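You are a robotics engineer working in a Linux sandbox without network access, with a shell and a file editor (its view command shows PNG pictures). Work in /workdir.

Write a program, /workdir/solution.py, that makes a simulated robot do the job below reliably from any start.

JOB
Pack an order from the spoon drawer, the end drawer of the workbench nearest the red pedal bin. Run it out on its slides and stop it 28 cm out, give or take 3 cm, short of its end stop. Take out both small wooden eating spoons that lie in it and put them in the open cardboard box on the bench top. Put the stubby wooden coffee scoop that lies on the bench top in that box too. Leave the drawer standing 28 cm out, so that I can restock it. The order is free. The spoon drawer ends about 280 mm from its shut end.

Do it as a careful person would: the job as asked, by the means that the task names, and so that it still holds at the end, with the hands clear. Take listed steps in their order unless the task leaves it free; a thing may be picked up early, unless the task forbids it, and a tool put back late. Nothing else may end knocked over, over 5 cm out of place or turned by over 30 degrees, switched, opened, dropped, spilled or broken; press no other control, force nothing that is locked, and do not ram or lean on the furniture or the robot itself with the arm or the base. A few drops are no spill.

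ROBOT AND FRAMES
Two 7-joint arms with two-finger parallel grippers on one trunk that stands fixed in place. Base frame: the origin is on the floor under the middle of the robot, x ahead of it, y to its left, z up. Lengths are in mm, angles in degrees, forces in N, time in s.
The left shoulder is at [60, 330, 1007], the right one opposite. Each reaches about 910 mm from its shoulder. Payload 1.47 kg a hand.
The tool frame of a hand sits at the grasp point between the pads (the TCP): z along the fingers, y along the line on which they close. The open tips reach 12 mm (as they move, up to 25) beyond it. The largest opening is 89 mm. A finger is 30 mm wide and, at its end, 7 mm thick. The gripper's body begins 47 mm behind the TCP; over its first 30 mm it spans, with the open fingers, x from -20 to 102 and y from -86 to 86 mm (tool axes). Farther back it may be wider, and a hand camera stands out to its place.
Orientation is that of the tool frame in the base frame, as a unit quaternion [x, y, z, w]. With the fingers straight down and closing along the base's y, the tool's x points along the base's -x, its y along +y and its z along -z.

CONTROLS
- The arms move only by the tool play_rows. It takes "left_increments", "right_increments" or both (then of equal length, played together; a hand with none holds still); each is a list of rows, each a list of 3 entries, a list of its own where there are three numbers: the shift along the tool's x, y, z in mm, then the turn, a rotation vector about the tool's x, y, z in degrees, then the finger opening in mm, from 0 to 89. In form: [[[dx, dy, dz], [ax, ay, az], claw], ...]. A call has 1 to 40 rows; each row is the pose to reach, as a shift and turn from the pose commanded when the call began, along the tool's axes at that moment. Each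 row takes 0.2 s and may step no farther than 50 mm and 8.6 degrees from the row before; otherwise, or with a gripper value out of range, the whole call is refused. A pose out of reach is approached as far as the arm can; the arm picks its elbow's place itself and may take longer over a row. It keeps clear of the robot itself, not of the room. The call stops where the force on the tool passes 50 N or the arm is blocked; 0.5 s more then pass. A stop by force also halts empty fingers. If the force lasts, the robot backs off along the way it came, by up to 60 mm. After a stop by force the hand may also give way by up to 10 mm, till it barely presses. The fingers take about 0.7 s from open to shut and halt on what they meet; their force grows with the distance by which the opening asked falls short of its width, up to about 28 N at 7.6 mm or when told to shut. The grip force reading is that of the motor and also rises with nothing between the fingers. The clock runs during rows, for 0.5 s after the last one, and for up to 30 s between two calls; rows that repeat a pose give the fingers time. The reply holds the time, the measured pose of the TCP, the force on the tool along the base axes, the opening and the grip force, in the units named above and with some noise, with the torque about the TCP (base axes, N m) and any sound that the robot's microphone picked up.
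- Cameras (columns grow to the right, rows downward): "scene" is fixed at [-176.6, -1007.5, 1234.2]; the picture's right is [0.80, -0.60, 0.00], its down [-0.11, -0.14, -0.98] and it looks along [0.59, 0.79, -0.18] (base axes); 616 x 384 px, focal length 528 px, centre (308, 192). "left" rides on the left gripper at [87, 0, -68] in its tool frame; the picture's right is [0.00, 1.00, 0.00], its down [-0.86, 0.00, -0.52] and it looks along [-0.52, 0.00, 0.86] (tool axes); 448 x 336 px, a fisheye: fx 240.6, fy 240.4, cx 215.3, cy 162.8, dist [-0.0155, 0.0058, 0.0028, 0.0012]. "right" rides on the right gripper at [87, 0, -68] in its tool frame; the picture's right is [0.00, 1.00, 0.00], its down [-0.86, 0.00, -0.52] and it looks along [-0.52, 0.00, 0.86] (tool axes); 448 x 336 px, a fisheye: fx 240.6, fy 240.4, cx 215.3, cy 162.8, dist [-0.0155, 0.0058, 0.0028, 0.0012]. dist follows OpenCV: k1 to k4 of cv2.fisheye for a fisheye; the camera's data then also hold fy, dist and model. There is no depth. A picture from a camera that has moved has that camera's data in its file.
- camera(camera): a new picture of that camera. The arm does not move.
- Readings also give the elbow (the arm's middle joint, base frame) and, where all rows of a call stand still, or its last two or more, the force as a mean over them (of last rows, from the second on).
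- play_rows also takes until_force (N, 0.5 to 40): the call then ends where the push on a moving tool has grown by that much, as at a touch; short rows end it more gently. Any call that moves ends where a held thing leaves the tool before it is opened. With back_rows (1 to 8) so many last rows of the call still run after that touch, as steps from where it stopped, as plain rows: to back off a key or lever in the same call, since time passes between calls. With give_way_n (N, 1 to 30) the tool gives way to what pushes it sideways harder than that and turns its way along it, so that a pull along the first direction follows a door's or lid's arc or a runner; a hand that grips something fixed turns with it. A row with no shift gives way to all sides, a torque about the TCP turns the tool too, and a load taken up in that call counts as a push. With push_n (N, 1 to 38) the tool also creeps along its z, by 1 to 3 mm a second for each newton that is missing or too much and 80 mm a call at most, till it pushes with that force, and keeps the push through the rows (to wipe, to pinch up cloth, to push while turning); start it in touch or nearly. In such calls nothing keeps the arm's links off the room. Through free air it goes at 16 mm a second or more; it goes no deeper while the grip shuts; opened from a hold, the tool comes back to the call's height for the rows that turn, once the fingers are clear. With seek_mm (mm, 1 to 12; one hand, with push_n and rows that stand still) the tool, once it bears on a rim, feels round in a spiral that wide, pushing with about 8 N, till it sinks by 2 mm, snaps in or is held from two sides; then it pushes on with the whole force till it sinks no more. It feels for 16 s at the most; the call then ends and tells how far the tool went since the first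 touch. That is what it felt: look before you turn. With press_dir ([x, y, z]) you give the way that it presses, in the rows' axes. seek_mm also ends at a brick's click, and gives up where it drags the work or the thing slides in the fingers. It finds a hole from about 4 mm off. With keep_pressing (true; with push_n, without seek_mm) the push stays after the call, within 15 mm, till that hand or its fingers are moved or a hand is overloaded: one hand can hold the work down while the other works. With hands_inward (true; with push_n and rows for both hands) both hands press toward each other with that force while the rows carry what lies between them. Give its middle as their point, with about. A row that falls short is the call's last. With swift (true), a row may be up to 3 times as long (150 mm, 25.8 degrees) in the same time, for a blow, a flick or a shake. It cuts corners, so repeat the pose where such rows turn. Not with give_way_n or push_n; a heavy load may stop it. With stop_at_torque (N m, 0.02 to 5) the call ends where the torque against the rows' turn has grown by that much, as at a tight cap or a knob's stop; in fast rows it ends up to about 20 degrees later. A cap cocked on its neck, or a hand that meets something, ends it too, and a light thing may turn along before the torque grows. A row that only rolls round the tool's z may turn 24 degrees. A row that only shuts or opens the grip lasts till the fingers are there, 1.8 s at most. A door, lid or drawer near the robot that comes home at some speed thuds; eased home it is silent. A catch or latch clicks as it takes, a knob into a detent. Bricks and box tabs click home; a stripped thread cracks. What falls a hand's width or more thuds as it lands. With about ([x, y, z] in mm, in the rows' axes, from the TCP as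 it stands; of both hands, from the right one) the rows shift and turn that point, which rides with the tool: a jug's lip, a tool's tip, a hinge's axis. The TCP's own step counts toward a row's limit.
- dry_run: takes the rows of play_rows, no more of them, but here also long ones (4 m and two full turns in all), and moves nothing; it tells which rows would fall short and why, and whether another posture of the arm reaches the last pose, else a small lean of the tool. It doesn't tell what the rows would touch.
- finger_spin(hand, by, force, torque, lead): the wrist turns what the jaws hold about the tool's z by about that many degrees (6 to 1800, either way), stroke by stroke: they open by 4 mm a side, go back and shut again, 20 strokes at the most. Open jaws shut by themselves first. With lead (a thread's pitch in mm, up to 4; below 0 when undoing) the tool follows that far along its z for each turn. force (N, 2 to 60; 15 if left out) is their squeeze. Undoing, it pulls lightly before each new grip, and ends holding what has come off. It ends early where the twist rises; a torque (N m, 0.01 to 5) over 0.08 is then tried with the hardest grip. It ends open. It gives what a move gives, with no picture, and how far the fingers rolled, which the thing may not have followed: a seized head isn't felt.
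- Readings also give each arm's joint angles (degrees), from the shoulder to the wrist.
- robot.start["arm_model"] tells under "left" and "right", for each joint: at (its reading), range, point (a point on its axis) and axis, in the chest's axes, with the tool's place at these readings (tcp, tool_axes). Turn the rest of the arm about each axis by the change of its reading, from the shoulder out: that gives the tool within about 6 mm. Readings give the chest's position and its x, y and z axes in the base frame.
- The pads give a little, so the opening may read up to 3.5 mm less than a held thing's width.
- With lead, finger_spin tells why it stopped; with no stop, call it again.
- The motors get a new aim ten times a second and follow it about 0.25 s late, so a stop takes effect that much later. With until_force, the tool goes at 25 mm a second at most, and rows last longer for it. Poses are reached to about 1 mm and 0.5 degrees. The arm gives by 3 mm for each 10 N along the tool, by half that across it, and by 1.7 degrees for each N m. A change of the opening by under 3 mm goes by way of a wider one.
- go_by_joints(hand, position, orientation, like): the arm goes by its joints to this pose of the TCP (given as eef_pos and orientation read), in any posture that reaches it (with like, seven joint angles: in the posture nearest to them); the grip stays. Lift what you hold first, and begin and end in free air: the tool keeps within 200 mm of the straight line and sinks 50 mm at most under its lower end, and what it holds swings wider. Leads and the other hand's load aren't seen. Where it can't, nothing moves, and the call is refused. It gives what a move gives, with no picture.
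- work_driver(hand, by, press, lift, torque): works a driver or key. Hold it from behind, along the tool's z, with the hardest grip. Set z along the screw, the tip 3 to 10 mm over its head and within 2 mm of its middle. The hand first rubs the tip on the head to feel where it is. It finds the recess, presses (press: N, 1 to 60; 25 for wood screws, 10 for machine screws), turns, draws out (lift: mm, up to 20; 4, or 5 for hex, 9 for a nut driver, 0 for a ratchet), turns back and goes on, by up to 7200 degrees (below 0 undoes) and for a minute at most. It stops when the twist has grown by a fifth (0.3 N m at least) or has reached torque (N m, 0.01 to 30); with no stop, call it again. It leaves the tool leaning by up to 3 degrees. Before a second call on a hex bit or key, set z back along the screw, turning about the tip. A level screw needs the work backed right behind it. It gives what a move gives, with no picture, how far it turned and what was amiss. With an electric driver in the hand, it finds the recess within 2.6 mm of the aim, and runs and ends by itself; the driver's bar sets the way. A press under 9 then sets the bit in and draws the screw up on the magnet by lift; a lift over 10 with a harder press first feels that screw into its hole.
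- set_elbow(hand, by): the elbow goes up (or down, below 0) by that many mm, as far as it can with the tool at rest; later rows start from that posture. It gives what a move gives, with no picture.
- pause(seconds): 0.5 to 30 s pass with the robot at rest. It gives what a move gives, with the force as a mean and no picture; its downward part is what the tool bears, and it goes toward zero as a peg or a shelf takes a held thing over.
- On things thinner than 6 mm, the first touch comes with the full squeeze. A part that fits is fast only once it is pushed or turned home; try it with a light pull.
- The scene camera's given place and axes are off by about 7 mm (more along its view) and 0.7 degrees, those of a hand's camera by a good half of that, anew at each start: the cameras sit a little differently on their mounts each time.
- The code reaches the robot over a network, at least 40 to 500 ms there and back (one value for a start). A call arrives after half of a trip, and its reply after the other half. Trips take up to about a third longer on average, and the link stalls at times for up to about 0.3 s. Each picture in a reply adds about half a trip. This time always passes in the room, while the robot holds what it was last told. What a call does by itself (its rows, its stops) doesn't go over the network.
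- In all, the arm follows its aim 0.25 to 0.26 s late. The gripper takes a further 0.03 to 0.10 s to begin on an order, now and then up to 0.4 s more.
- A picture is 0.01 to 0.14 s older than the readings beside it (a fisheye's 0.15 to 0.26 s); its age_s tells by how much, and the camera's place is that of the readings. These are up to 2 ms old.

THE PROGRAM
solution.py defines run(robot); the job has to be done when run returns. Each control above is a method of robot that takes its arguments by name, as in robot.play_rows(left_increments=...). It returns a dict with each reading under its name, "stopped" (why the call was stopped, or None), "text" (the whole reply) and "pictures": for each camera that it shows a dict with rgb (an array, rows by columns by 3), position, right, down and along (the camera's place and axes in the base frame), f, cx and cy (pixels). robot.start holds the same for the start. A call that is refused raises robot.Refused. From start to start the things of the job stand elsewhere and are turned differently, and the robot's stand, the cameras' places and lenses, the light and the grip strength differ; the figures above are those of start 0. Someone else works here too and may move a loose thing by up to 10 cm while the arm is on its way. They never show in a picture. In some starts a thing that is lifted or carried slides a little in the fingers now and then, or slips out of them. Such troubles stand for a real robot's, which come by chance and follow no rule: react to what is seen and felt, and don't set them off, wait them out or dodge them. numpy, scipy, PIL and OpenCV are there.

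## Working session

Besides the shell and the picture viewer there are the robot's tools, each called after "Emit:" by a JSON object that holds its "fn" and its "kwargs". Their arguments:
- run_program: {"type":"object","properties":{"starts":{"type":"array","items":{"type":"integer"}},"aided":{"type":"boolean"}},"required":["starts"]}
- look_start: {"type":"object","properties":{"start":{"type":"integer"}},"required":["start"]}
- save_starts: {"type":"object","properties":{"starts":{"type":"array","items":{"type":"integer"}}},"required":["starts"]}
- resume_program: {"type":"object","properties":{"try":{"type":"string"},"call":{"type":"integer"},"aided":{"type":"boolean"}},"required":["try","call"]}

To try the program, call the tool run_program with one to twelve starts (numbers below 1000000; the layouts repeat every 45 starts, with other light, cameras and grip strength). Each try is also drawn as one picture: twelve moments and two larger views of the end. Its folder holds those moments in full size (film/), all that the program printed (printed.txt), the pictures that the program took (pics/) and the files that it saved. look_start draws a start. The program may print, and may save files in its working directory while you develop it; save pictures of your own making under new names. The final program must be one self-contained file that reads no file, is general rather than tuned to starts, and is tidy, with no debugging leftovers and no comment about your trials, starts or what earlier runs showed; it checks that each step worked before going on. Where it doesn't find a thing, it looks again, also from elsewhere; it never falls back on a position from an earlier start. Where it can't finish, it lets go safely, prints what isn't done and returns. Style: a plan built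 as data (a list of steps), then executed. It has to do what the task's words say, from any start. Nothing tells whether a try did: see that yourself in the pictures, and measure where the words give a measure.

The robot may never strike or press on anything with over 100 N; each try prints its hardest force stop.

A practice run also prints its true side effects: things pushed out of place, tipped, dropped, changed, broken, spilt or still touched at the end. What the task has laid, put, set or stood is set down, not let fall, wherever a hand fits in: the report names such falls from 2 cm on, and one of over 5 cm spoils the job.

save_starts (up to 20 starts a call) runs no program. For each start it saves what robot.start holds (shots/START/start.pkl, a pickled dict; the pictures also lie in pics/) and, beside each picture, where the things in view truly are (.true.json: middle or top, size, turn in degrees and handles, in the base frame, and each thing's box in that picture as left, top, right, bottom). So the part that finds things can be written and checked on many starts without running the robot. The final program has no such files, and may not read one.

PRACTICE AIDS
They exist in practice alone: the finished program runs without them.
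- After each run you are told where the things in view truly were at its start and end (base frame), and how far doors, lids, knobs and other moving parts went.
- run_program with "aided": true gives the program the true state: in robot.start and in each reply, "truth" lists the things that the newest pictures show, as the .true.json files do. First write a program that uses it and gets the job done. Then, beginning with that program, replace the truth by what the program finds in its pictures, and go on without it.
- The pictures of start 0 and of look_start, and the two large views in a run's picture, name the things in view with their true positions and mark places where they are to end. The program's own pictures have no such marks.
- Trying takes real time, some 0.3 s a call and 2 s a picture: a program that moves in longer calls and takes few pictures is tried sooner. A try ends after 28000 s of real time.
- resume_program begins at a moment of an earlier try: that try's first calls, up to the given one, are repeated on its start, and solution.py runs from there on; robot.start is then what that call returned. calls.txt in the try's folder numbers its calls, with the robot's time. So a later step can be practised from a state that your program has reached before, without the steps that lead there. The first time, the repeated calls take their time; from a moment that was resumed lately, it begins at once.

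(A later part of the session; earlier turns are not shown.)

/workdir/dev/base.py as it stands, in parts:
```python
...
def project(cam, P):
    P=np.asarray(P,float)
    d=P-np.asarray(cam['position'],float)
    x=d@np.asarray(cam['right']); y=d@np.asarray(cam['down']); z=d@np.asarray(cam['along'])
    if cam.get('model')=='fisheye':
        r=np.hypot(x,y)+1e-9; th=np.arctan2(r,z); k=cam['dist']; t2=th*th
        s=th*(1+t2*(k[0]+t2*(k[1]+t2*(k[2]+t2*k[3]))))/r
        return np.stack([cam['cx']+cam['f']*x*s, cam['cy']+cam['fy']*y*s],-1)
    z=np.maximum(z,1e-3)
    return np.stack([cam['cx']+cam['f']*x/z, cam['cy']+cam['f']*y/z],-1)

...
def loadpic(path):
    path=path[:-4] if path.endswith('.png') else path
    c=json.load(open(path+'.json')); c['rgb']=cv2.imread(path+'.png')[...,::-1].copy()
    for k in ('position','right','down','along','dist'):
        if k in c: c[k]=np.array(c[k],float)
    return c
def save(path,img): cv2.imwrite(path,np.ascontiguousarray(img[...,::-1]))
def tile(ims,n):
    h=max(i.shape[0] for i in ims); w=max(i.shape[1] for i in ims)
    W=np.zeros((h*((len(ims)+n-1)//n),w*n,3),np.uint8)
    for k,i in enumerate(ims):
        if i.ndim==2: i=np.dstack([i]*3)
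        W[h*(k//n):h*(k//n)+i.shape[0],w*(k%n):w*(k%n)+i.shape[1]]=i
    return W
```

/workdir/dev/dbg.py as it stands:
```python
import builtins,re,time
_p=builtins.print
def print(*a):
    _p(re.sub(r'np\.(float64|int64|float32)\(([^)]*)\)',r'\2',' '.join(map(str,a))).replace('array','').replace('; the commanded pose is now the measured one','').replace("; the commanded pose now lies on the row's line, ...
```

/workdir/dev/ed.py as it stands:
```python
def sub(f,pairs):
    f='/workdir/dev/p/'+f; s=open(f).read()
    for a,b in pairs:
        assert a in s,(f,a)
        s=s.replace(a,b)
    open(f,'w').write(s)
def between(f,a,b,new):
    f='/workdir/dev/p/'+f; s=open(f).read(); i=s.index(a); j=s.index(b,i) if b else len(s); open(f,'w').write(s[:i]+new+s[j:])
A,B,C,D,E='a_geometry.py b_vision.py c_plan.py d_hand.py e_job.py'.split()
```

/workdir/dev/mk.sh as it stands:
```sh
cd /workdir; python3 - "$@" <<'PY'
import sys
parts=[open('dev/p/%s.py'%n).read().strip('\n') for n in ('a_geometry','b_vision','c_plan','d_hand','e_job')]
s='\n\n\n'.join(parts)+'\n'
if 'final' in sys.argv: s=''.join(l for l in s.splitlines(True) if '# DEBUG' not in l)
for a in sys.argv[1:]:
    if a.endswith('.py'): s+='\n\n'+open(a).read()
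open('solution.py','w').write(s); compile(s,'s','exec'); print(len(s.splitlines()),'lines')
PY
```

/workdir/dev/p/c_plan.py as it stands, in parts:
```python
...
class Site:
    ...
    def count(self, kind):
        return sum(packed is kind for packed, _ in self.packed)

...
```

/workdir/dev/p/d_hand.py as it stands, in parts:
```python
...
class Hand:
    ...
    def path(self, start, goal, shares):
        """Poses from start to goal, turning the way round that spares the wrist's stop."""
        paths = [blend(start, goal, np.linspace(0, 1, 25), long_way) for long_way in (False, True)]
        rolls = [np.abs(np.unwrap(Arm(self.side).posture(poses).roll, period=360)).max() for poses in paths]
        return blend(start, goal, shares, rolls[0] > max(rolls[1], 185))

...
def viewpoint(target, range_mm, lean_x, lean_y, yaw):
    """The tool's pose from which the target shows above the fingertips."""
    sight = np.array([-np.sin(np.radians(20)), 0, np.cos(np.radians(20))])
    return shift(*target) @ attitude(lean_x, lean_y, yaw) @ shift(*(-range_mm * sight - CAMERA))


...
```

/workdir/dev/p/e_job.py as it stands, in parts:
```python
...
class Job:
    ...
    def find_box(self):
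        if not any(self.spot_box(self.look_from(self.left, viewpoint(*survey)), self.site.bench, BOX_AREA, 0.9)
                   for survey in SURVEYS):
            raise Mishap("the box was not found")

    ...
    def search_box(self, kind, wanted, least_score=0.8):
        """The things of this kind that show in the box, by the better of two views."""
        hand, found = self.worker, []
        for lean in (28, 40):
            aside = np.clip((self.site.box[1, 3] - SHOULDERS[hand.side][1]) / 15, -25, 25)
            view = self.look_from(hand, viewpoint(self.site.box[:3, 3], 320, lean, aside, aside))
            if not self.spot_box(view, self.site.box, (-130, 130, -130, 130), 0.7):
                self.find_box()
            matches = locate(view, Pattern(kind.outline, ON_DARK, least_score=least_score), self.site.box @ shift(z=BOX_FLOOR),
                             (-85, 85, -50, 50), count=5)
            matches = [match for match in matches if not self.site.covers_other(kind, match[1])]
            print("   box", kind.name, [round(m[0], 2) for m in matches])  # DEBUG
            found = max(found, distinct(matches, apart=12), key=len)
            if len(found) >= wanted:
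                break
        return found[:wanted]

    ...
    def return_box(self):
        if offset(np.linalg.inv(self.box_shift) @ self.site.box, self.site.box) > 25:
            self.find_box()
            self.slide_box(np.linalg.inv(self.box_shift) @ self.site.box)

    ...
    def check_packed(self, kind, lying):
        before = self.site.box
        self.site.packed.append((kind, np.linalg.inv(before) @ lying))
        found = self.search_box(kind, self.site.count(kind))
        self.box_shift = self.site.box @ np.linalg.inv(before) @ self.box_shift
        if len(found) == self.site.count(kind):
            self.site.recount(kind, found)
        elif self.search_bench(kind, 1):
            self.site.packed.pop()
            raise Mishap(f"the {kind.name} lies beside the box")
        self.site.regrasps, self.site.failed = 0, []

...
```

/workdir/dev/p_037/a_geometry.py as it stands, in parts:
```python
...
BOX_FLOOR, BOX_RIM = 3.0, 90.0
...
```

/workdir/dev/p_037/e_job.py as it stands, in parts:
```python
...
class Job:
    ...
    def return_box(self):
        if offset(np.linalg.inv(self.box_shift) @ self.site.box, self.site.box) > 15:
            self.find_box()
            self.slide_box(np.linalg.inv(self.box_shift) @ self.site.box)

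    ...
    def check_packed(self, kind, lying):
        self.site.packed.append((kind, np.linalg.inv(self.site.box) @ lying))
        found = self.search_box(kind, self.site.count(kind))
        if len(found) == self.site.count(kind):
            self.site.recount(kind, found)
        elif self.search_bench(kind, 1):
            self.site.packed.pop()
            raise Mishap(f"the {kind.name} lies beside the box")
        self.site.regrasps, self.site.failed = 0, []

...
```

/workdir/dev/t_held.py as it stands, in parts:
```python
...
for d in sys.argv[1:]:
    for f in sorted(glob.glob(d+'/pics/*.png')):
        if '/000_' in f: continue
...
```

View /workdir/pics/t.png

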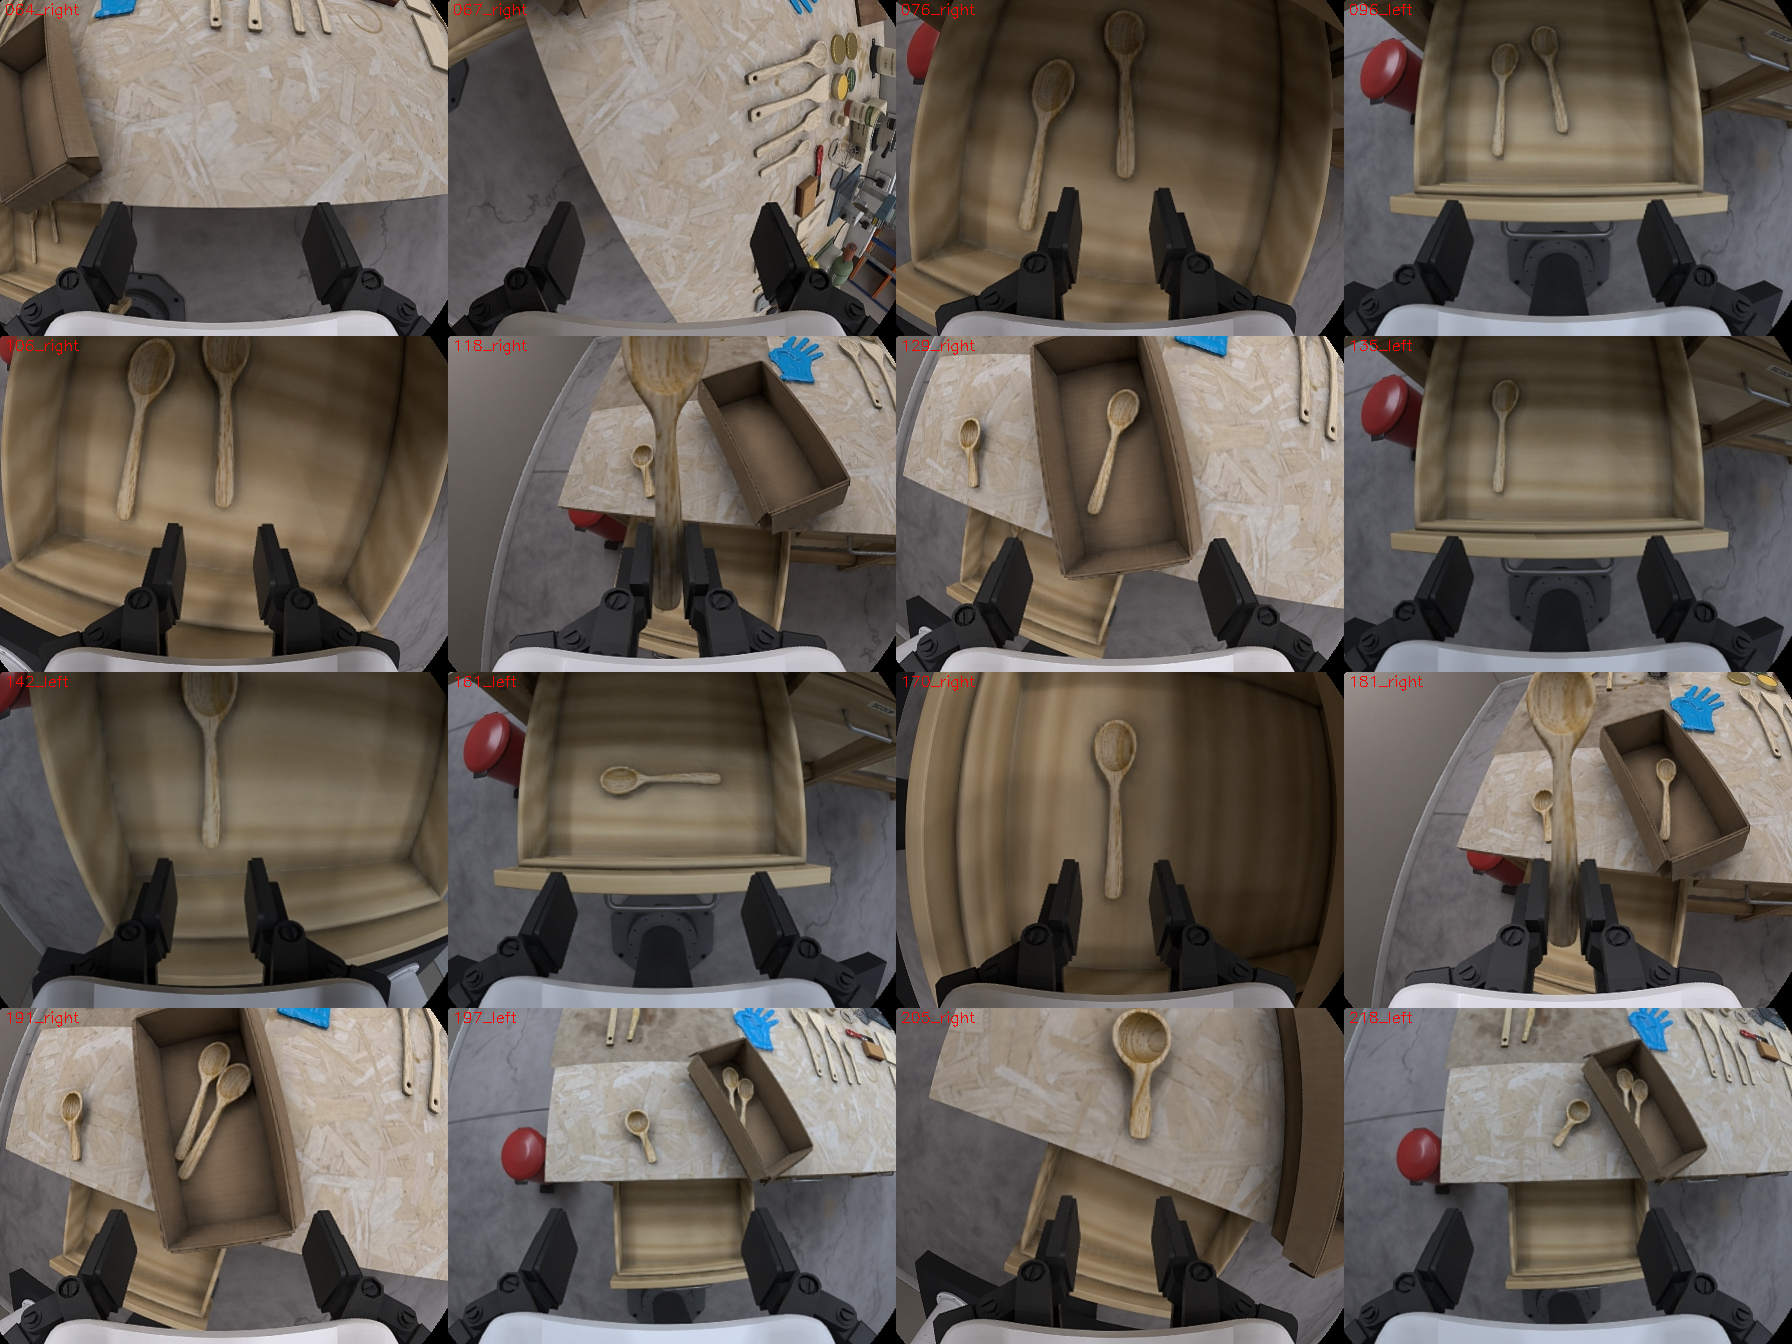

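```bash
cd /workdir; cat > /tmp/e.py <<'E'
exec(open('/workdir/dev/ed.py').read())
sub(E,[("""        before = self.site.box
        self.site.packed.append((kind, np.linalg.inv(before) @ lying))
        found = self.search_box(kind, self.site.count(kind))
        self.box_shift = self.site.box @ np.linalg.inv(before) @ self.box_shift
""","""        self.site.packed.append((kind, np.linalg.inv(self.site.box) @ lying))
        found = self.search_box(kind, self.site.count(kind))
"""),
("@ self.site.box, self.site.box) > 25:","@ self.site.box, self.site.box) > 15:"),
("viewpoint(self.site.box[:3, 3], 320, lean, aside, aside))","viewpoint(self.site.box[:3, 3] + [15, 0, BOX_RIM], 300, lean, aside, aside))"),
("self.site.box, (-130, 130, -130, 130), 0.7):\n                self.find_box()","self.site.box, (-130, 130, -130, 130), 0.85):\n                self.find_box()"),
])
E
python3 /tmp/e.py; sh dev/mk.sh dev/dbg.py dev/log.py
```

```text
1659 lines
```

Emit:
{"fn": "run_program", "kwargs": {"starts": [229,231,232,233,236,237,239,240]}}

```text
start 229: the program ran to its end; ended at 484 s after 204 calls; force stops 0; side effects: none; picture: runs/041_start229/film.png
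truly, at the start (base frame, mm): spoon drawer middle [866.0, 48.0, 723.0], slid to 0.0 (shut 0.0, open 330.0); order box middle [797.0, -11.0, 925.0], turned 40.0 degrees; finished coffee scoop middle [876.0, 264.0, 890.0], turned 159.0 degrees
truly, at the end (base frame, mm): spoon drawer middle [586.0, 48.0, 723.0], slid to 280.2 (shut 0.0, open 330.0); order box middle [797.0, -11.0, 925.0], turned 40.0 degrees
truly, parts that move: spoon drawer slides from 0 (shut) to 330 (open) mm: 0 at the start, 0 to 280.2 on the way, 280.2 at the end; scoop drawer slides from 0 (shut) to 330 (open) mm: 0 at the start, 0 to 0 on the way, 0 at the end
 slid 279.4 None [2.8, -3.3, -0.4] [ 45. -0. -90.]
The drawer stands 280 mm out.
 spoon [([ -66., -83., -182.]), ([-109., 79., -182.])] ('right', 'carry', 3, ([ 15., -4., -15.]), (-57.0, True, 8, ([26., 3., 72.])))
 close [(1.0, 1.9), (1.0, 2.5)]
 floor True -0.7
 width 16.4 16.9
 box moved 2.9 [18. 12. 74.] [794.6 -8.1]
 dip 81 24
 laid False 0.1 8 16.4
 box spoon [1.0]
 spoon [([-109., 80., -182.])] ('left', 'carry', 11, ([ 0., -0., 3.]), (-45.0, False, 2, ([ -0., -0., -60.])))
 close [(0.99, 1.4)]
 floor True -1.1
 width 16.6 16.9
 dip 273 24
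 laid False -0.2 2 16.6
 spoon [([-111., -2., -182.])] ('right', 'carry', 5, ([ 7., -13., -60.]), (-57.0, True, 8, ([26., 4., 73.])))
 close [(0.99, 2.0)]
 floor True -0.7
 width 16.7 16.9
 box moved 4.2 [18. 12. 74.] [794.6 -7.9]
 dip 78 27
 laid False 3.5 8 16.7
 box spoon [0.98, 0.98]
 box spoon [0.98, 0.98, 0.98]
 forecast 54 [-37. 78. 61. 111. -38. 19. -62.]
 scoop [([206., 214., 0.])] ('left', 'carry', 10, ([ 38., -13., -19.]), (-38, False, 1, ([ -0., -48., -90.])))
 close [(0.98, 2.0)]
 floor True 0.5
 width 18.8 19.1
 dip 282 23
 laid False -0.3 1 18.1
 scoop [([-110., -13., -182.])] ('right', 'carry', 3, ([ 1., 30., 88.]), (-38, True, 6, ([15., 22., -9.])))
 close [(1.0, 2.8)]
 floor True 0.2
 width 18.9 19.1
 box moved 5.9 [50. 32. -3.] [794.6 -11.5]
 dip 84 35
 laid True 25.9 6 18.9
 box scoop [0.91]
The drawer stands 279 mm out.
The order is packed.

start 231: the program ran to its end; ended at 739 s after 296 calls; force stops 0; side effects: none; picture: runs/041_start231/film.png
truly, at the start (base frame, mm): spoon drawer middle [766.0, -2.0, 723.0], slid to 0.0 (shut 0.0, open 330.0); order box middle [784.0, -127.0, 925.0], turned -84.0 degrees; finished coffee scoop middle [804.0, 126.0, 890.0], turned 111.0 degrees
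truly, at the end (base frame, mm): spoon drawer middle [486.0, -2.0, 723.0], slid to 279.8 (shut 0.0, open 330.0); order box middle [783.0, -126.0, 925.0], turned -84.0 degrees
truly, parts that move: spoon drawer slides from 0 (shut) to 330 (open) mm: 0 at the start, 0 to 280.1 on the way, 279.8 at the end; scoop drawer slides from 0 (shut) to 330 (open) mm: 0 at the start, 0 to 0 on the way, 0 at the end
 slid 279.8 None [2.6, -4.8, 0.1] [ 45. 0. -90.]
The drawer stands 280 mm out.
 rim 17.0 [0.7, -0.8, 0.3] 28.0
 slid None 1.560759096576415 [1.5, -0.4, 3.1]
 box at [2.2 1.4] 3
 spoon [([-112., -102., -182.]), ([ 3., 98., -182.])] ('left', 'carry', 11, ([-24., -18., 37.]), (-25.0, False, 3, ([ 0., -24., 90.])))
 close [(0.99, 4.4), (0.82, 17.5)]
 floor True 0.1
 width 14.6 15.9
 dip 273 28
 laid False -0.2 3 14.6
 spoon [([-107., -12., -182.]), ([ 0., 98., -182.])] ('right', 'carry', 2, ([-0., 15., 90.]), (-57.0, True, 8, ([ 12., 24., 129.])))
 close [(0.99, 1.7)]
 floor True -0.6
 width 16.7 16.9
 box moved 1.7 [ 22. -16. 101.] [ 755. -124.7]
 dip 81 24
 laid False 0.1 8 16.7
 box spoon [1.0]
 spoon [([ -1., 99., -182.])] ('right', 'carry', 18, ([ 40., 1., -178.]), (-7.0, False, 2, ([ -0., 36., -90.])))
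 close [(0.93, 4.0)]
 floor True 0.7
 width 17.3 14.7
 dip 276 25
 laid False -0.2 2 17.3
 spoon [([-108., -6., -182.])] ('right', 'carry', 5, ([ -1., -30., -91.]), (-45.0, True, 6, ([ 12., 24., 129.])))
 close [(0.99, 1.5)]
 floor True 0.2
 width 0.2 16.9
pack both spoons, attempt 1: the fingers missed the spoon
 spoon [([ -12., -32., -182.])] ('left', 'carry', 37, ([ 8., -54., -86.]), (-25.0, False, 0, ([ 9., -35., -75.])))
 close [(0.99, 1.9), (0.74, 151.2)]
 floor True 0.1
 width 14.1 15.9
 dip 297 24
 laid False 0.0 0 13.7
 spoon [([-103., 10., -182.])] ('right', 'carry', 5, ([ 7., -29., -76.]), (-45.0, True, 6, ([ 12., 24., 129.])))
 close [(0.99, 1.3)]
 floor True 0.1
 width 15.6 16.9
 box moved 6.1 [ 22. -16. 101.] [ 755.1 -125.9]
 dip 102 30
 laid True 1.1 6 15.6
 box spoon [1.0, 1.0]
 scoop [([234., 126., 0.])] ('left', 'carry', 10, ([ 16., -37., 113.]), (-38, False, 1, ([ -0., 48., -90.])))
 close [(0.99, 4.9)]
 floor True 0.5
 width 19.2 19.1
 dip 282 22
 laid False 0.4 1 19.2
 scoop [([-108., 6., -182.])] ('right', 'carry', 2, ([ 0., 0., 92.]), (-38, True, 8, ([21., 14., 53.])))
 close [(0.94, 3.5)]
 floor True -1.5
 width 19.3 19.1
 box moved 1.4 [31. 11. 56.] [ 754.4 -126.4]
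 dip 87 34
 laid True 25.1 8 19.3
 box scoop [0.99]
 rim 18.2 [0.8, 1.1, 1.3] 28.0
 slid None 1.1092312935298951 [0.0, 1.1, 0.2]
 box at [-1.6 1.7] 2
The drawer stands 279 mm out.
The order is packed.

start 232: the program ran to its end; ended at 547 s after 228 calls; force stops 0; side effects: none; picture: runs/041_start232/film.png
truly, at the start (base frame, mm): spoon drawer middle [866.0, -2.0, 723.0], slid to 0.0 (shut 0.0, open 330.0); order box middle [828.0, -108.0, 925.0], turned -121.0 degrees; finished coffee scoop middle [757.0, 221.0, 890.0], turned -127.0 degrees
truly, at the end (base frame, mm): spoon drawer middle [586.0, -2.0, 723.0], slid to 279.5 (shut 0.0, open 330.0); order box middle [828.0, -109.0, 925.0], turned -121.0 degrees; finished coffee scoop middle [834.0, -113.0, 907.0], turned 169.0 degrees
truly, parts that move: spoon drawer slides from 0 (shut) to 330 (open) mm: 0 at the start, 0 to 279.8 on the way, 279.5 at the end; scoop drawer slides from 0 (shut) to 330 (open) mm: 0 at the start, 0 to 0 on the way, 0 at the end
 slid 279.4 None [3.6, -3.1, 0.1] [ 45. 0. -90.]
The drawer stands 279 mm out.
 spoon [([ 40., 75., -182.]), ([-135., -129., -182.])] ('right', 'carry', 15, ([ 30., -3., 174.]), (56.5, False, 1, ([ -6., 10., -60.])))
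 close [(0.87, 3.3), (0.87, 3.1)]
 floor True 0.3
 width 39.9 40.6
 dip 309 29
 laid False 0.7 1 39.9
 spoon [([-135., -129., -182.]), ([-111., 6., -182.])] ('right', 'carry', 2, ([ 7., -13., -60.]), (-57.0, True, 8, ([24., 12., 92.])))
 close [(0.97, 1.8)]
 floor True -0.6
 width 16.5 16.9
 box moved 4.9 [21. -2. 82.] [ 830.5 -109.6]
 dip 81 24
 laid False -1.5 8 16.5
 box spoon [1.0, 1.0]
 spoon [([-134., -129., -182.])] ('left', 'carry', 23, ([ 2., -6., -162.]), (-57.0, False, 1, ([ -6., -10., 60.])))
 close [(1.0, 2.5)]
 floor True -1.7
 width 17.5 16.9
pack both spoons, attempt 1: the left hand did not arrive (stopped in row 2 (left hand): the held thing left the tool)
 spoon [([-132., -127., -182.])] ('left', 'carry', 29, ([ 16., -1., -163.]), (-70.0, False, 0, ([ -0., -24., 90.])))
 floor True -0.8
 width 17.7 16.8
 dip 288 25
 laid True 0.2 0 17.7
 spoon [([-114., -7., -182.])] ('right', 'carry', 5, ([-1., 15., 93.]), (-57.0, True, 8, ([24., 12., 92.])))
 close [(0.99, 1.8)]
 floor True -0.6
 width 16.9 16.9
 box moved 5.9 [21. -1. 83.] [ 833.2 -104.7]
 dip 78 27
 laid False 3.6 8 16.9
 box spoon [0.96]
 box spoon [0.98]
 scoop [([ 87., 224., 0.])] ('right', 'carry', 11, ([27., 40., 55.]), (31, True, 14, ([ 21., 27., -19.])))
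 close [(0.99, 1.1)]
 floor True 0.8
 width 48.0 49.0
 box moved 0.4 [ 61. 21. -14.] [ 826.8 -107.9]
 dip 96 33
 laid True 2.0 14 47.4
 box scoop [0.98]
The drawer stands 279 mm out.
The order is packed.

start 233: the program ran to its end; ended at 502 s after 221 calls; force stops 0; side effects: none; picture: runs/041_start233/film.png
truly, at the start (base frame, mm): spoon drawer middle [816.0, 48.0, 723.0], slid to 0.0 (shut 0.0, open 330.0); order box middle [811.0, 8.0, 925.0], turned -98.0 degrees; finished coffee scoop middle [796.0, 277.0, 890.0], turned 54.0 degrees
truly, at the end (base frame, mm): spoon drawer middle [536.0, 48.0, 723.0], slid to 279.4 (shut 0.0, open 330.0); order box middle [801.0, 10.0, 925.0], turned -96.0 degrees
truly, parts that move: spoon drawer slides from 0 (shut) to 330 (open) mm: 0 at the start, 0 to 279.5 on the way, 279.4 at the end; scoop drawer slides from 0 (shut) to 330 (open) mm: 0 at the start, 0 to 0 on the way, 0 at the end
 slid 279.4 None [2.8, -1.3, 0.6] [ 45. 0. -90.]
The drawer stands 279 mm out.
 rim 18.3 [0.0, 0.3, 0.4] 28.0
 slid None 1.042118384910236 [-0.8, -0.5, 0.1]
 box at [1.7 1.5] 3
 spoon [([ 55., -7., -182.]), ([-129., -113., -182.])] ('right', 'carry', 13, ([ 29., -6., 168.]), (-70.0, True, 10, ([ 26., 19., -54.])))
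 close [(0.87, 1.0), (0.87, 1.4)]
 floor True 0.1
 width 17.9 16.8
 box moved 3.4 [ 24. -12. -68.] [777.4 11.3]
 dip 129 22
 laid False -2.0 10 15.7
 box spoon [1.0]
 spoon [([-129., -113., -182.])] ('left', 'carry', 26, ([-16., -4., -7.]), (-45.0, False, 0, ([ 0., -24., 90.])))
 close [(0.99, 2.1), (0.84, 14.0)]
 floor True -0.9
 width 15.1 16.9
 dip 285 24
 laid True 0.6 0 15.1
 spoon [([-112., 4., -182.])] ('right', 'carry', 8, ([-4., 40., 95.]), (-45.0, True, 14, ([ 17., 35., 121.])))
 close [(0.98, 1.2)]
 floor True 0.6
 width 15.7 16.9
 box moved 3.9 [19. 3. 99.] [771. 13.7]
 dip 87 28
 laid False -1.3 14 15.4
 box spoon [0.99, 0.99, 0.9]
 scoop [([174., 227., 0.])] ('left', 'carry', 11, ([ 8., 12., 56.]), (-31, False, 1, ([ 0., -12., -90.])))
 close [(0.99, 2.1)]
 floor True -0.5
 width 0.2 20.0
pack the coffee scoop, attempt 1: the fingers missed the scoop
 scoop [([113., 222., 0.])] ('left', 'carry', 7, ([ -5., -14., -109.]), (-46, True, 17, ([ 20., -44., -66.])))
 floor True -0.7
 width 18.8 20.0
 box moved 2.0 [ 27. -18. -55.] [768.8 12.3]
 dip 78 34
 laid False -1.6 17 18.8
 box scoop [0.81]
 rim 18.1 [0.2, 1.1, 0.1] 27.8
 slid None 0.976219816211484 [-0.6, -0.1, -1.4]
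 box at [0.6 0.4] 2
The drawer stands 279 mm out.
The order is packed.

start 236: the program ran to its end; ended at 522 s after 225 calls; force stops 0; side effects: none; picture: runs/041_start236/film.png
truly, at the start (base frame, mm): spoon drawer middle [816.0, -2.0, 723.0], slid to 0.0 (shut 0.0, open 330.0); order box middle [749.0, -184.0, 925.0], turned 82.0 degrees; finished coffee scoop middle [846.0, 247.0, 890.0], turned -38.0 degrees
truly, at the end (base frame, mm): spoon drawer middle [534.0, -2.0, 723.0], slid to 281.3 (shut 0.0, open 330.0); order box middle [747.0, -184.0, 925.0], turned 82.0 degrees; finished coffee scoop middle [737.0, -194.0, 913.0], turned -135.0 degrees
truly, parts that move: spoon drawer slides from 0 (shut) to 330 (open) mm: 0 at the start, 0 to 281.5 on the way, 281.3 at the end; scoop drawer slides from 0 (shut) to 330 (open) mm: 0 at the start, 0 to 0 on the way, 0 at the end
 slid 281.2 None [3.5, -2.1, 0.1] [ 45. 0. -90.]
The drawer stands 281 mm out.
 spoon [([ -37., -95., -182.]), ([ -86., -0., -182.])] ('right', 'carry', 4, ([15., 0., 2.]), (-57.0, True, 8, ([ 17., 21., 115.])))
 close [(0.99, 1.4)]
 floor True -0.6
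 width 16.8 16.9
 box moved 2.3 [ 14. -22. 87.] [ 746.6 -183. ]
 dip 81 24
 laid False -1.7 8 16.8
 box spoon [1.0]
 spoon [([ -37., -94., -182.])] ('left', 'carry', 14, ([ 30., -1., 178.]), (-25.0, False, 3, ([ -0., 24., -90.])))
 close [(0.95, 1.4)]
 floor True 0.1
 width 13.9 15.9
 dip 276 25
 laid False -1.1 3 13.9
 spoon [([-109., 9., -182.])] ('right', 'carry', 5, ([ -0., -30., -90.]), (-45.0, True, 6, ([ 17., 20., 114.])))
 close [(1.0, 2.2)]
 floor True 0.2
 width 0.1 16.9
pack both spoons, attempt 1: the fingers missed the spoon
 spoon [([ -70., 70., -182.])] ('right', 'carry', 6, ([ 0., -15., -90.]), (-57.0, True, 8, ([ 17., 20., 114.])))
 close [(1.0, 2.0)]
 floor True -0.6
 width 16.7 16.9
 box moved 4.1 [ 14. -21. 86.] [ 744.9 -184. ]
 dip 78 27
 laid False 2.9 8 16.7
 box spoon [0.99]
 box spoon [0.97]
 scoop [([223., 248., 0.])] ('left', 'carry', 8, ([ 23., -19., -39.]), (-38, False, 1, ([-0., 24., 90.])))
 close [(0.99, 6.3)]
 floor True 0.0
 width 19.2 19.1
 dip 279 23
 laid True 3.4 1 19.2
 scoop [([-110., -3., -182.])] ('right', 'carry', 1, ([ -0., -0., -89.]), (-38, True, 5, ([19., -5., 40.])))
 close [(0.92, 2.1)]
 floor True -1.2
 width 18.5 19.1
 box moved 2.2 [26. 1. 45.] [ 744.9 -184.2]
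 dip 81 34
 laid True 22.4 5 18.5
 box scoop [0.99]
The drawer stands 281 mm out.
The order is packed.

start 237: the program ran to its end; ended at 682 s after 265 calls; force stops 0; side effects: none; picture: runs/041_start237/film.png
truly, at the start (base frame, mm): spoon drawer middle [816.0, -52.0, 723.0], slid to 0.0 (shut 0.0, open 330.0); order box middle [781.0, -176.0, 925.0], turned 168.0 degrees; finished coffee scoop middle [721.0, 103.0, 890.0], turned -82.0 degrees
truly, at the end (base frame, mm): spoon drawer middle [536.0, -52.0, 723.0], slid to 280.1 (shut 0.0, open 330.0); order box middle [780.0, -176.0, 925.0], turned 168.0 degrees
truly, parts that move: spoon drawer slides from 0 (shut) to 330 (open) mm: 0 at the start, 0 to 280.1 on the way, 280.1 at the end; scoop drawer slides from 0 (shut) to 330 (open) mm: 0 at the start, 0 to 0 on the way, 0 at the end
 slid 279.8 None [3.0, -0.6, 0.5] [ 45. 0. -89.]
The drawer stands 280 mm out.
 spoon [([ -50., 130., -182.]), ([-129., -98., -182.])] ('right', 'carry', 9, ([-13., 7., -29.]), (-45.0, False, 1, ([ -0., 24., -90.])))
 close [(0.99, 3.9), (0.81, 16.6)]
 floor True -1.0
 width 16.0 16.9
 dip 276 29
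 laid False -0.6 1 15.6
 spoon [([ -51., 130., -182.]), ([-107., -9., -182.])] ('right', 'carry', 2, ([ 1., -30., -88.]), (-45.0, True, 6, ([ 25., 10., -44.])))
 close [(0.99, 1.4)]
 floor True 0.2
 width 15.5 16.9
 box moved 7.1 [ 25. -33. -62.] [ 780. -174.5]
 dip 108 24
 laid False -0.2 6 15.5
 box spoon [1.0]
 spoon [([ -51., 130., -182.])] ('left', 'nudge', -26, ([ 22., 36., -176.]), False)
 close [(0.99, 2.9)]
 touch -0.0 0 [-0.2, -1.0, 0.3]
 nudged stopped in row 6 (left hand): TOUCH 22
 spoon [([ -53., 113., -182.])] ('right', 'carry', 22, ([ 31., -0., 169.]), (-57.0, False, 0, ([-18., 31., -60.])))
 close [(0.98, 2.5), (0.72, 21.4)]
 floor True -0.2
 width 16.8 16.9
pack both spoons, attempt 1: stopped in row 13 (right hand): the held thing left the tool
 spoon [([-123., 68., -182.])] ('right', 'carry', 11, ([ 0., 0., 173.]), (-45.0, False, 3, ([ -0., 12., -90.])))
 close [(0.93, 3.9)]
 floor True -1.3
 width 16.6 16.9
 dip 285 25
 laid False -1.4 3 16.6
 spoon [([-113., -1., -182.])] ('right', 'carry', 4, ([ -1., -30., -92.]), (-45.0, True, 6, ([ 19., -19., 20.])))
 close [(0.91, 3.0)]
 floor True 0.2
 width 15.7 16.9
 box moved 1.4 [35. 17. 37.] [ 779.8 -175.3]
 dip 102 30
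 laid False 0.0 6 15.7
 box spoon [0.99, 0.99, 0.84]
 scoop [([101., 156., 0.])] ('left', 'carry', 9, ([ -0., -0., -80.]), (-38, False, 2, ([ 0., 0., 90.])))
 close [(0.97, 2.0)]
 floor True -1.0
 width 18.3 19.1
 dip 273 24
 laid False -0.3 2 18.3
 scoop [([-109., 0., -182.])] ('right', 'carry', 3, ([ -0., -0., -90.]), (-38, True, 8, ([16., 20., 32.])))
 close [(0.91, 2.6)]
 floor True -1.2
 width 18.9 19.1
 box moved 5.5 [36. 16. 38.] [ 779.9 -175.7]
 dip 87 34
 laid True 23.5 8 18.9
 box scoop [0.99]
The drawer stands 280 mm out.
The order is packed.

start 239: the program ran to its end; ended at 483 s after 209 calls; force stops 0; side effects: none; picture: runs/041_start239/film.png
truly, at the start (base frame, mm): spoon drawer middle [816.0, -2.0, 723.0], slid to 0.0 (shut 0.0, open 330.0); order box middle [752.0, -24.0, 925.0], turned 28.0 degrees; finished coffee scoop middle [846.0, 225.0, 890.0], turned 94.0 degrees
truly, at the end (base frame, mm): spoon drawer middle [536.0, -2.0, 723.0], slid to 279.8 (shut 0.0, open 330.0); order box middle [750.0, -22.0, 925.0], turned 29.0 degrees
truly, parts that move: spoon drawer slides from 0 (shut) to 330 (open) mm: 0 at the start, 0 to 279.8 on the way, 279.8 at the end; scoop drawer slides from 0 (shut) to 330 (open) mm: 0 at the start, 0 to 0 on the way, 0 at the end
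 slid 279.5 None [2.1, -1.5, 3.3] [ 45. -0. -90.]
The drawer stands 279 mm out.
 spoon [([-120., 93., -182.]), ([ 61., -30., -182.])] ('right', 'carry', 8, ([ 0., 0., 174.]), (-45.0, False, 3, ([ 0., -12., 90.])))
 close [(0.99, 2.2)]
 floor True -1.3
 width 16.8 16.9
 dip 96 214
 laid False -1.5 3 16.8
 spoon [([-108., -0., -182.]), ([ 61., -30., -182.])] ('right', 'carry', 2, ([-0., 30., 91.]), (-45.0, True, 6, ([13., 23., -4.])))
 close [(0.99, 2.2)]
 floor True 0.1
 width 15.6 16.9
 box moved 2.0 [49. 33. 3.] [751.8 -24.6]
 dip 108 24
 laid False -1.3 6 15.6
 box spoon [1.0, 1.0]
 spoon [([ 61., -30., -182.])] ('right', 'carry', 20, ([ 34., -22., 155.]), (-70.0, True, 10, ([ 31., -9., -107.])))
 close [(0.91, 3.0)]
 floor True 0.6
 width 17.1 16.8
 box moved 2.1 [ 16. 7. -93.] [749.5 -25.3]
 dip 147 28
 laid False -0.1 10 15.7
 box spoon [0.98, 0.92]
 scoop [([225., 223., 0.])] ('left', 'nudge', -43, ([ 30., -20., -143.]), False)
 close []
pack the coffee scoop, attempt 1: the scoop is not where it was seen
 scoop [([225., 224., 0.])] ('left', 'nudge', -43, ([ 30., -20., -113.]), False)
 close [(0.84, 5.6)]
 touch -0.6 0 [0.1, 0.2, 0.7]
 nudged None 70
 scoop [([190., 237., 0.])] ('left', 'carry', 4, ([22., 33., 57.]), (-38, True, 6, ([39., 6., 65.])))
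 close [(0.99, 2.8)]
 floor True 0.6
 width 19.4 19.1
 box moved 1.7 [21. 19. 67.] [751.9 -22.6]
 dip 81 33
 laid True 7.8 6 19.4
 box scoop []
 box scoop [0.99]
The drawer stands 279 mm out.
The order is packed.

start 240: the program ran to its end; ended at 779 s after 291 calls; force stops 0; side effects: none; picture: runs/041_start240/film.png
truly, at the start (base frame, mm): spoon drawer middle [866.0, -52.0, 723.0], slid to 0.0 (shut 0.0, open 330.0); order box middle [775.0, -291.0, 925.0], turned -91.0 degrees; finished coffee scoop middle [894.0, 46.0, 890.0], turned 148.0 degrees
truly, at the end (base frame, mm): spoon drawer middle [586.0, -52.0, 723.0], slid to 279.5 (shut 0.0, open 330.0); order box middle [772.0, -292.0, 925.0], turned -92.0 degrees; finished coffee scoop middle [779.0, -269.0, 907.0], turned -138.0 degrees
truly, parts that move: spoon drawer slides from 0 (shut) to 330 (open) mm: 0 at the start, 0 to 280.6 on the way, 279.5 at the end; scoop drawer slides from 0 (shut) to 330 (open) mm: 0 at the start, 0 to 0 on the way, 0 at the end
 slid 279.5 None [2.8, -3.2, 4.9] [ 45. -0. -90.]
The drawer stands 280 mm out.
 spoon [([ 33., 115., -182.]), ([ 41., -47., -182.])] ('left', 'nudge', -18, ([ 32., 16., -93.]), False)
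 close [(0.97, 0.9)]
 touch -0.4 0 [-0.1, 0.2, 1.2]
 nudged None 43
 spoon [([ 40., 81., -182.]), ([ 41., -47., -182.])] ('left', 'carry', 19, ([ 27., 12., -156.]), (-57.0, False, 1, ([ -6., -10., 60.])))
 close [(0.82, 0.8)]
 floor True 0.4
 width 16.8 16.9
 dip 300 29
 laid False -1.4 1 16.4
 spoon [([-108., -1., -182.]), ([ 41., -47., -182.])] ('right', 'carry', 10, ([ 0., -0., 60.]), (-57.0, True, 19, ([ 18., -17., -62.])))
 close [(0.96, 1.0)]
 floor True -1.4
 width 17.7 16.9
 box moved 3.9 [ 10. -48. -75.] [ 776.2 -288. ]
 dip 99 23
 laid False -1.8 19 16.9
 box spoon [1.0]
 spoon [([ 41., -47., -182.])] ('right^', 'nudge', -8, ([ 52., 11., 132.]), False)
 close [(0.8, 0.7)]
 touch -0.1 0 [0.3, -0.1, 0.2]
 nudged stopped in row 6 (right hand): TOUCH 23
 spoon [([ 28., -33., -182.])] ('right', 'nudge', -12, ([ 39., -17., 122.]), False)
 close [(0.92, 0.7)]
 touch 0.7 0 [-0.8, -0.4, 0.3]
 nudged stopped in row 5 (right hand): TOUCH 16
 spoon [([ 16., -22., -182.])] ('left', 'carry', 19, ([ 26., 15., -139.]), (56.5, False, 0, ([ -6., -10., 60.])))
 close [(0.85, 2.2), (0.85, 2.3)]
 floor True 0.1
 width 40.1 40.6
 dip 318 23
 laid True 2.7 0 40.1
 spoon [([-105., -4., -182.])] ('right', 'carry', 3, ([ 7., 13., 63.]), (-57.0, True, 8, ([ 15., 22., 122.])))
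 close [(0.98, 1.6)]
 floor True -0.6
 width 16.8 16.9
 box moved 5.8 [ 59. -7. 138.] [ 780. -289.6]
 dip 78 27
 laid False -2.8 8 16.6
 box spoon [1.0, 1.0]
 scoop [([223., 99., 0.])] ('left', 'carry', 14, ([ 35., -20., -29.]), (31, False, 2, ([ 0., -36., -90.])))
 close [(1.0, 1.8)]
 floor True 0.7
 width 48.5 49.0
 dip 279 22
 laid False 0.7 2 48.5
 scoop [([-109., 6., -182.])] ('right', 'carry', 2, ([ -0., 0., -90.]), (-38, True, 5, ([20., -3., 45.])))
 close [(0.93, 3.2)]
 floor True -1.3
 width 18.7 19.1
 box moved 3.3 [21. -9. 44.] [ 771.9 -290.1]
 dip 81 34
 laid True 18.1 5 18.7
 box scoop [0.99]
The drawer stands 279 mm out.
The order is packed.
```

```bash
cd /workdir; cat > dev/verify.py <<'E'
import sys,glob; sys.path.insert(0,'/workdir/dev')
from base import *
ims=[]
for d in sorted(sum([glob.glob(p) for p in sys.argv[1:]],[])):
    fs=[f for f in sorted(glob.glob(d+'/pics/*.png'),key=lambda f:int(f.split('/')[-1].split('_')[0])) if '/000_' not in f]
    # last close view from above the bench
    pick=[f for f in fs if 1215<loadpic(f)['position'][2]<1285 and loadpic(f)['position'][0]>560 and loadpic(f)['along'][2]<-0.8]
    f=pick[-1] if pick else fs[-1]
    im=loadpic(f)['rgb'][:290,40:400].copy(); cv2.putText(im,d[5:]+' '+f.split('/')[-1][:-4],(4,14),0,0.5,(255,0,0),1); ims.append(im)
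save('/workdir/pics/t.png',tile(ims,4))
E
python3 dev/verify.py "runs/041_*"
```

```text
(no output)
```

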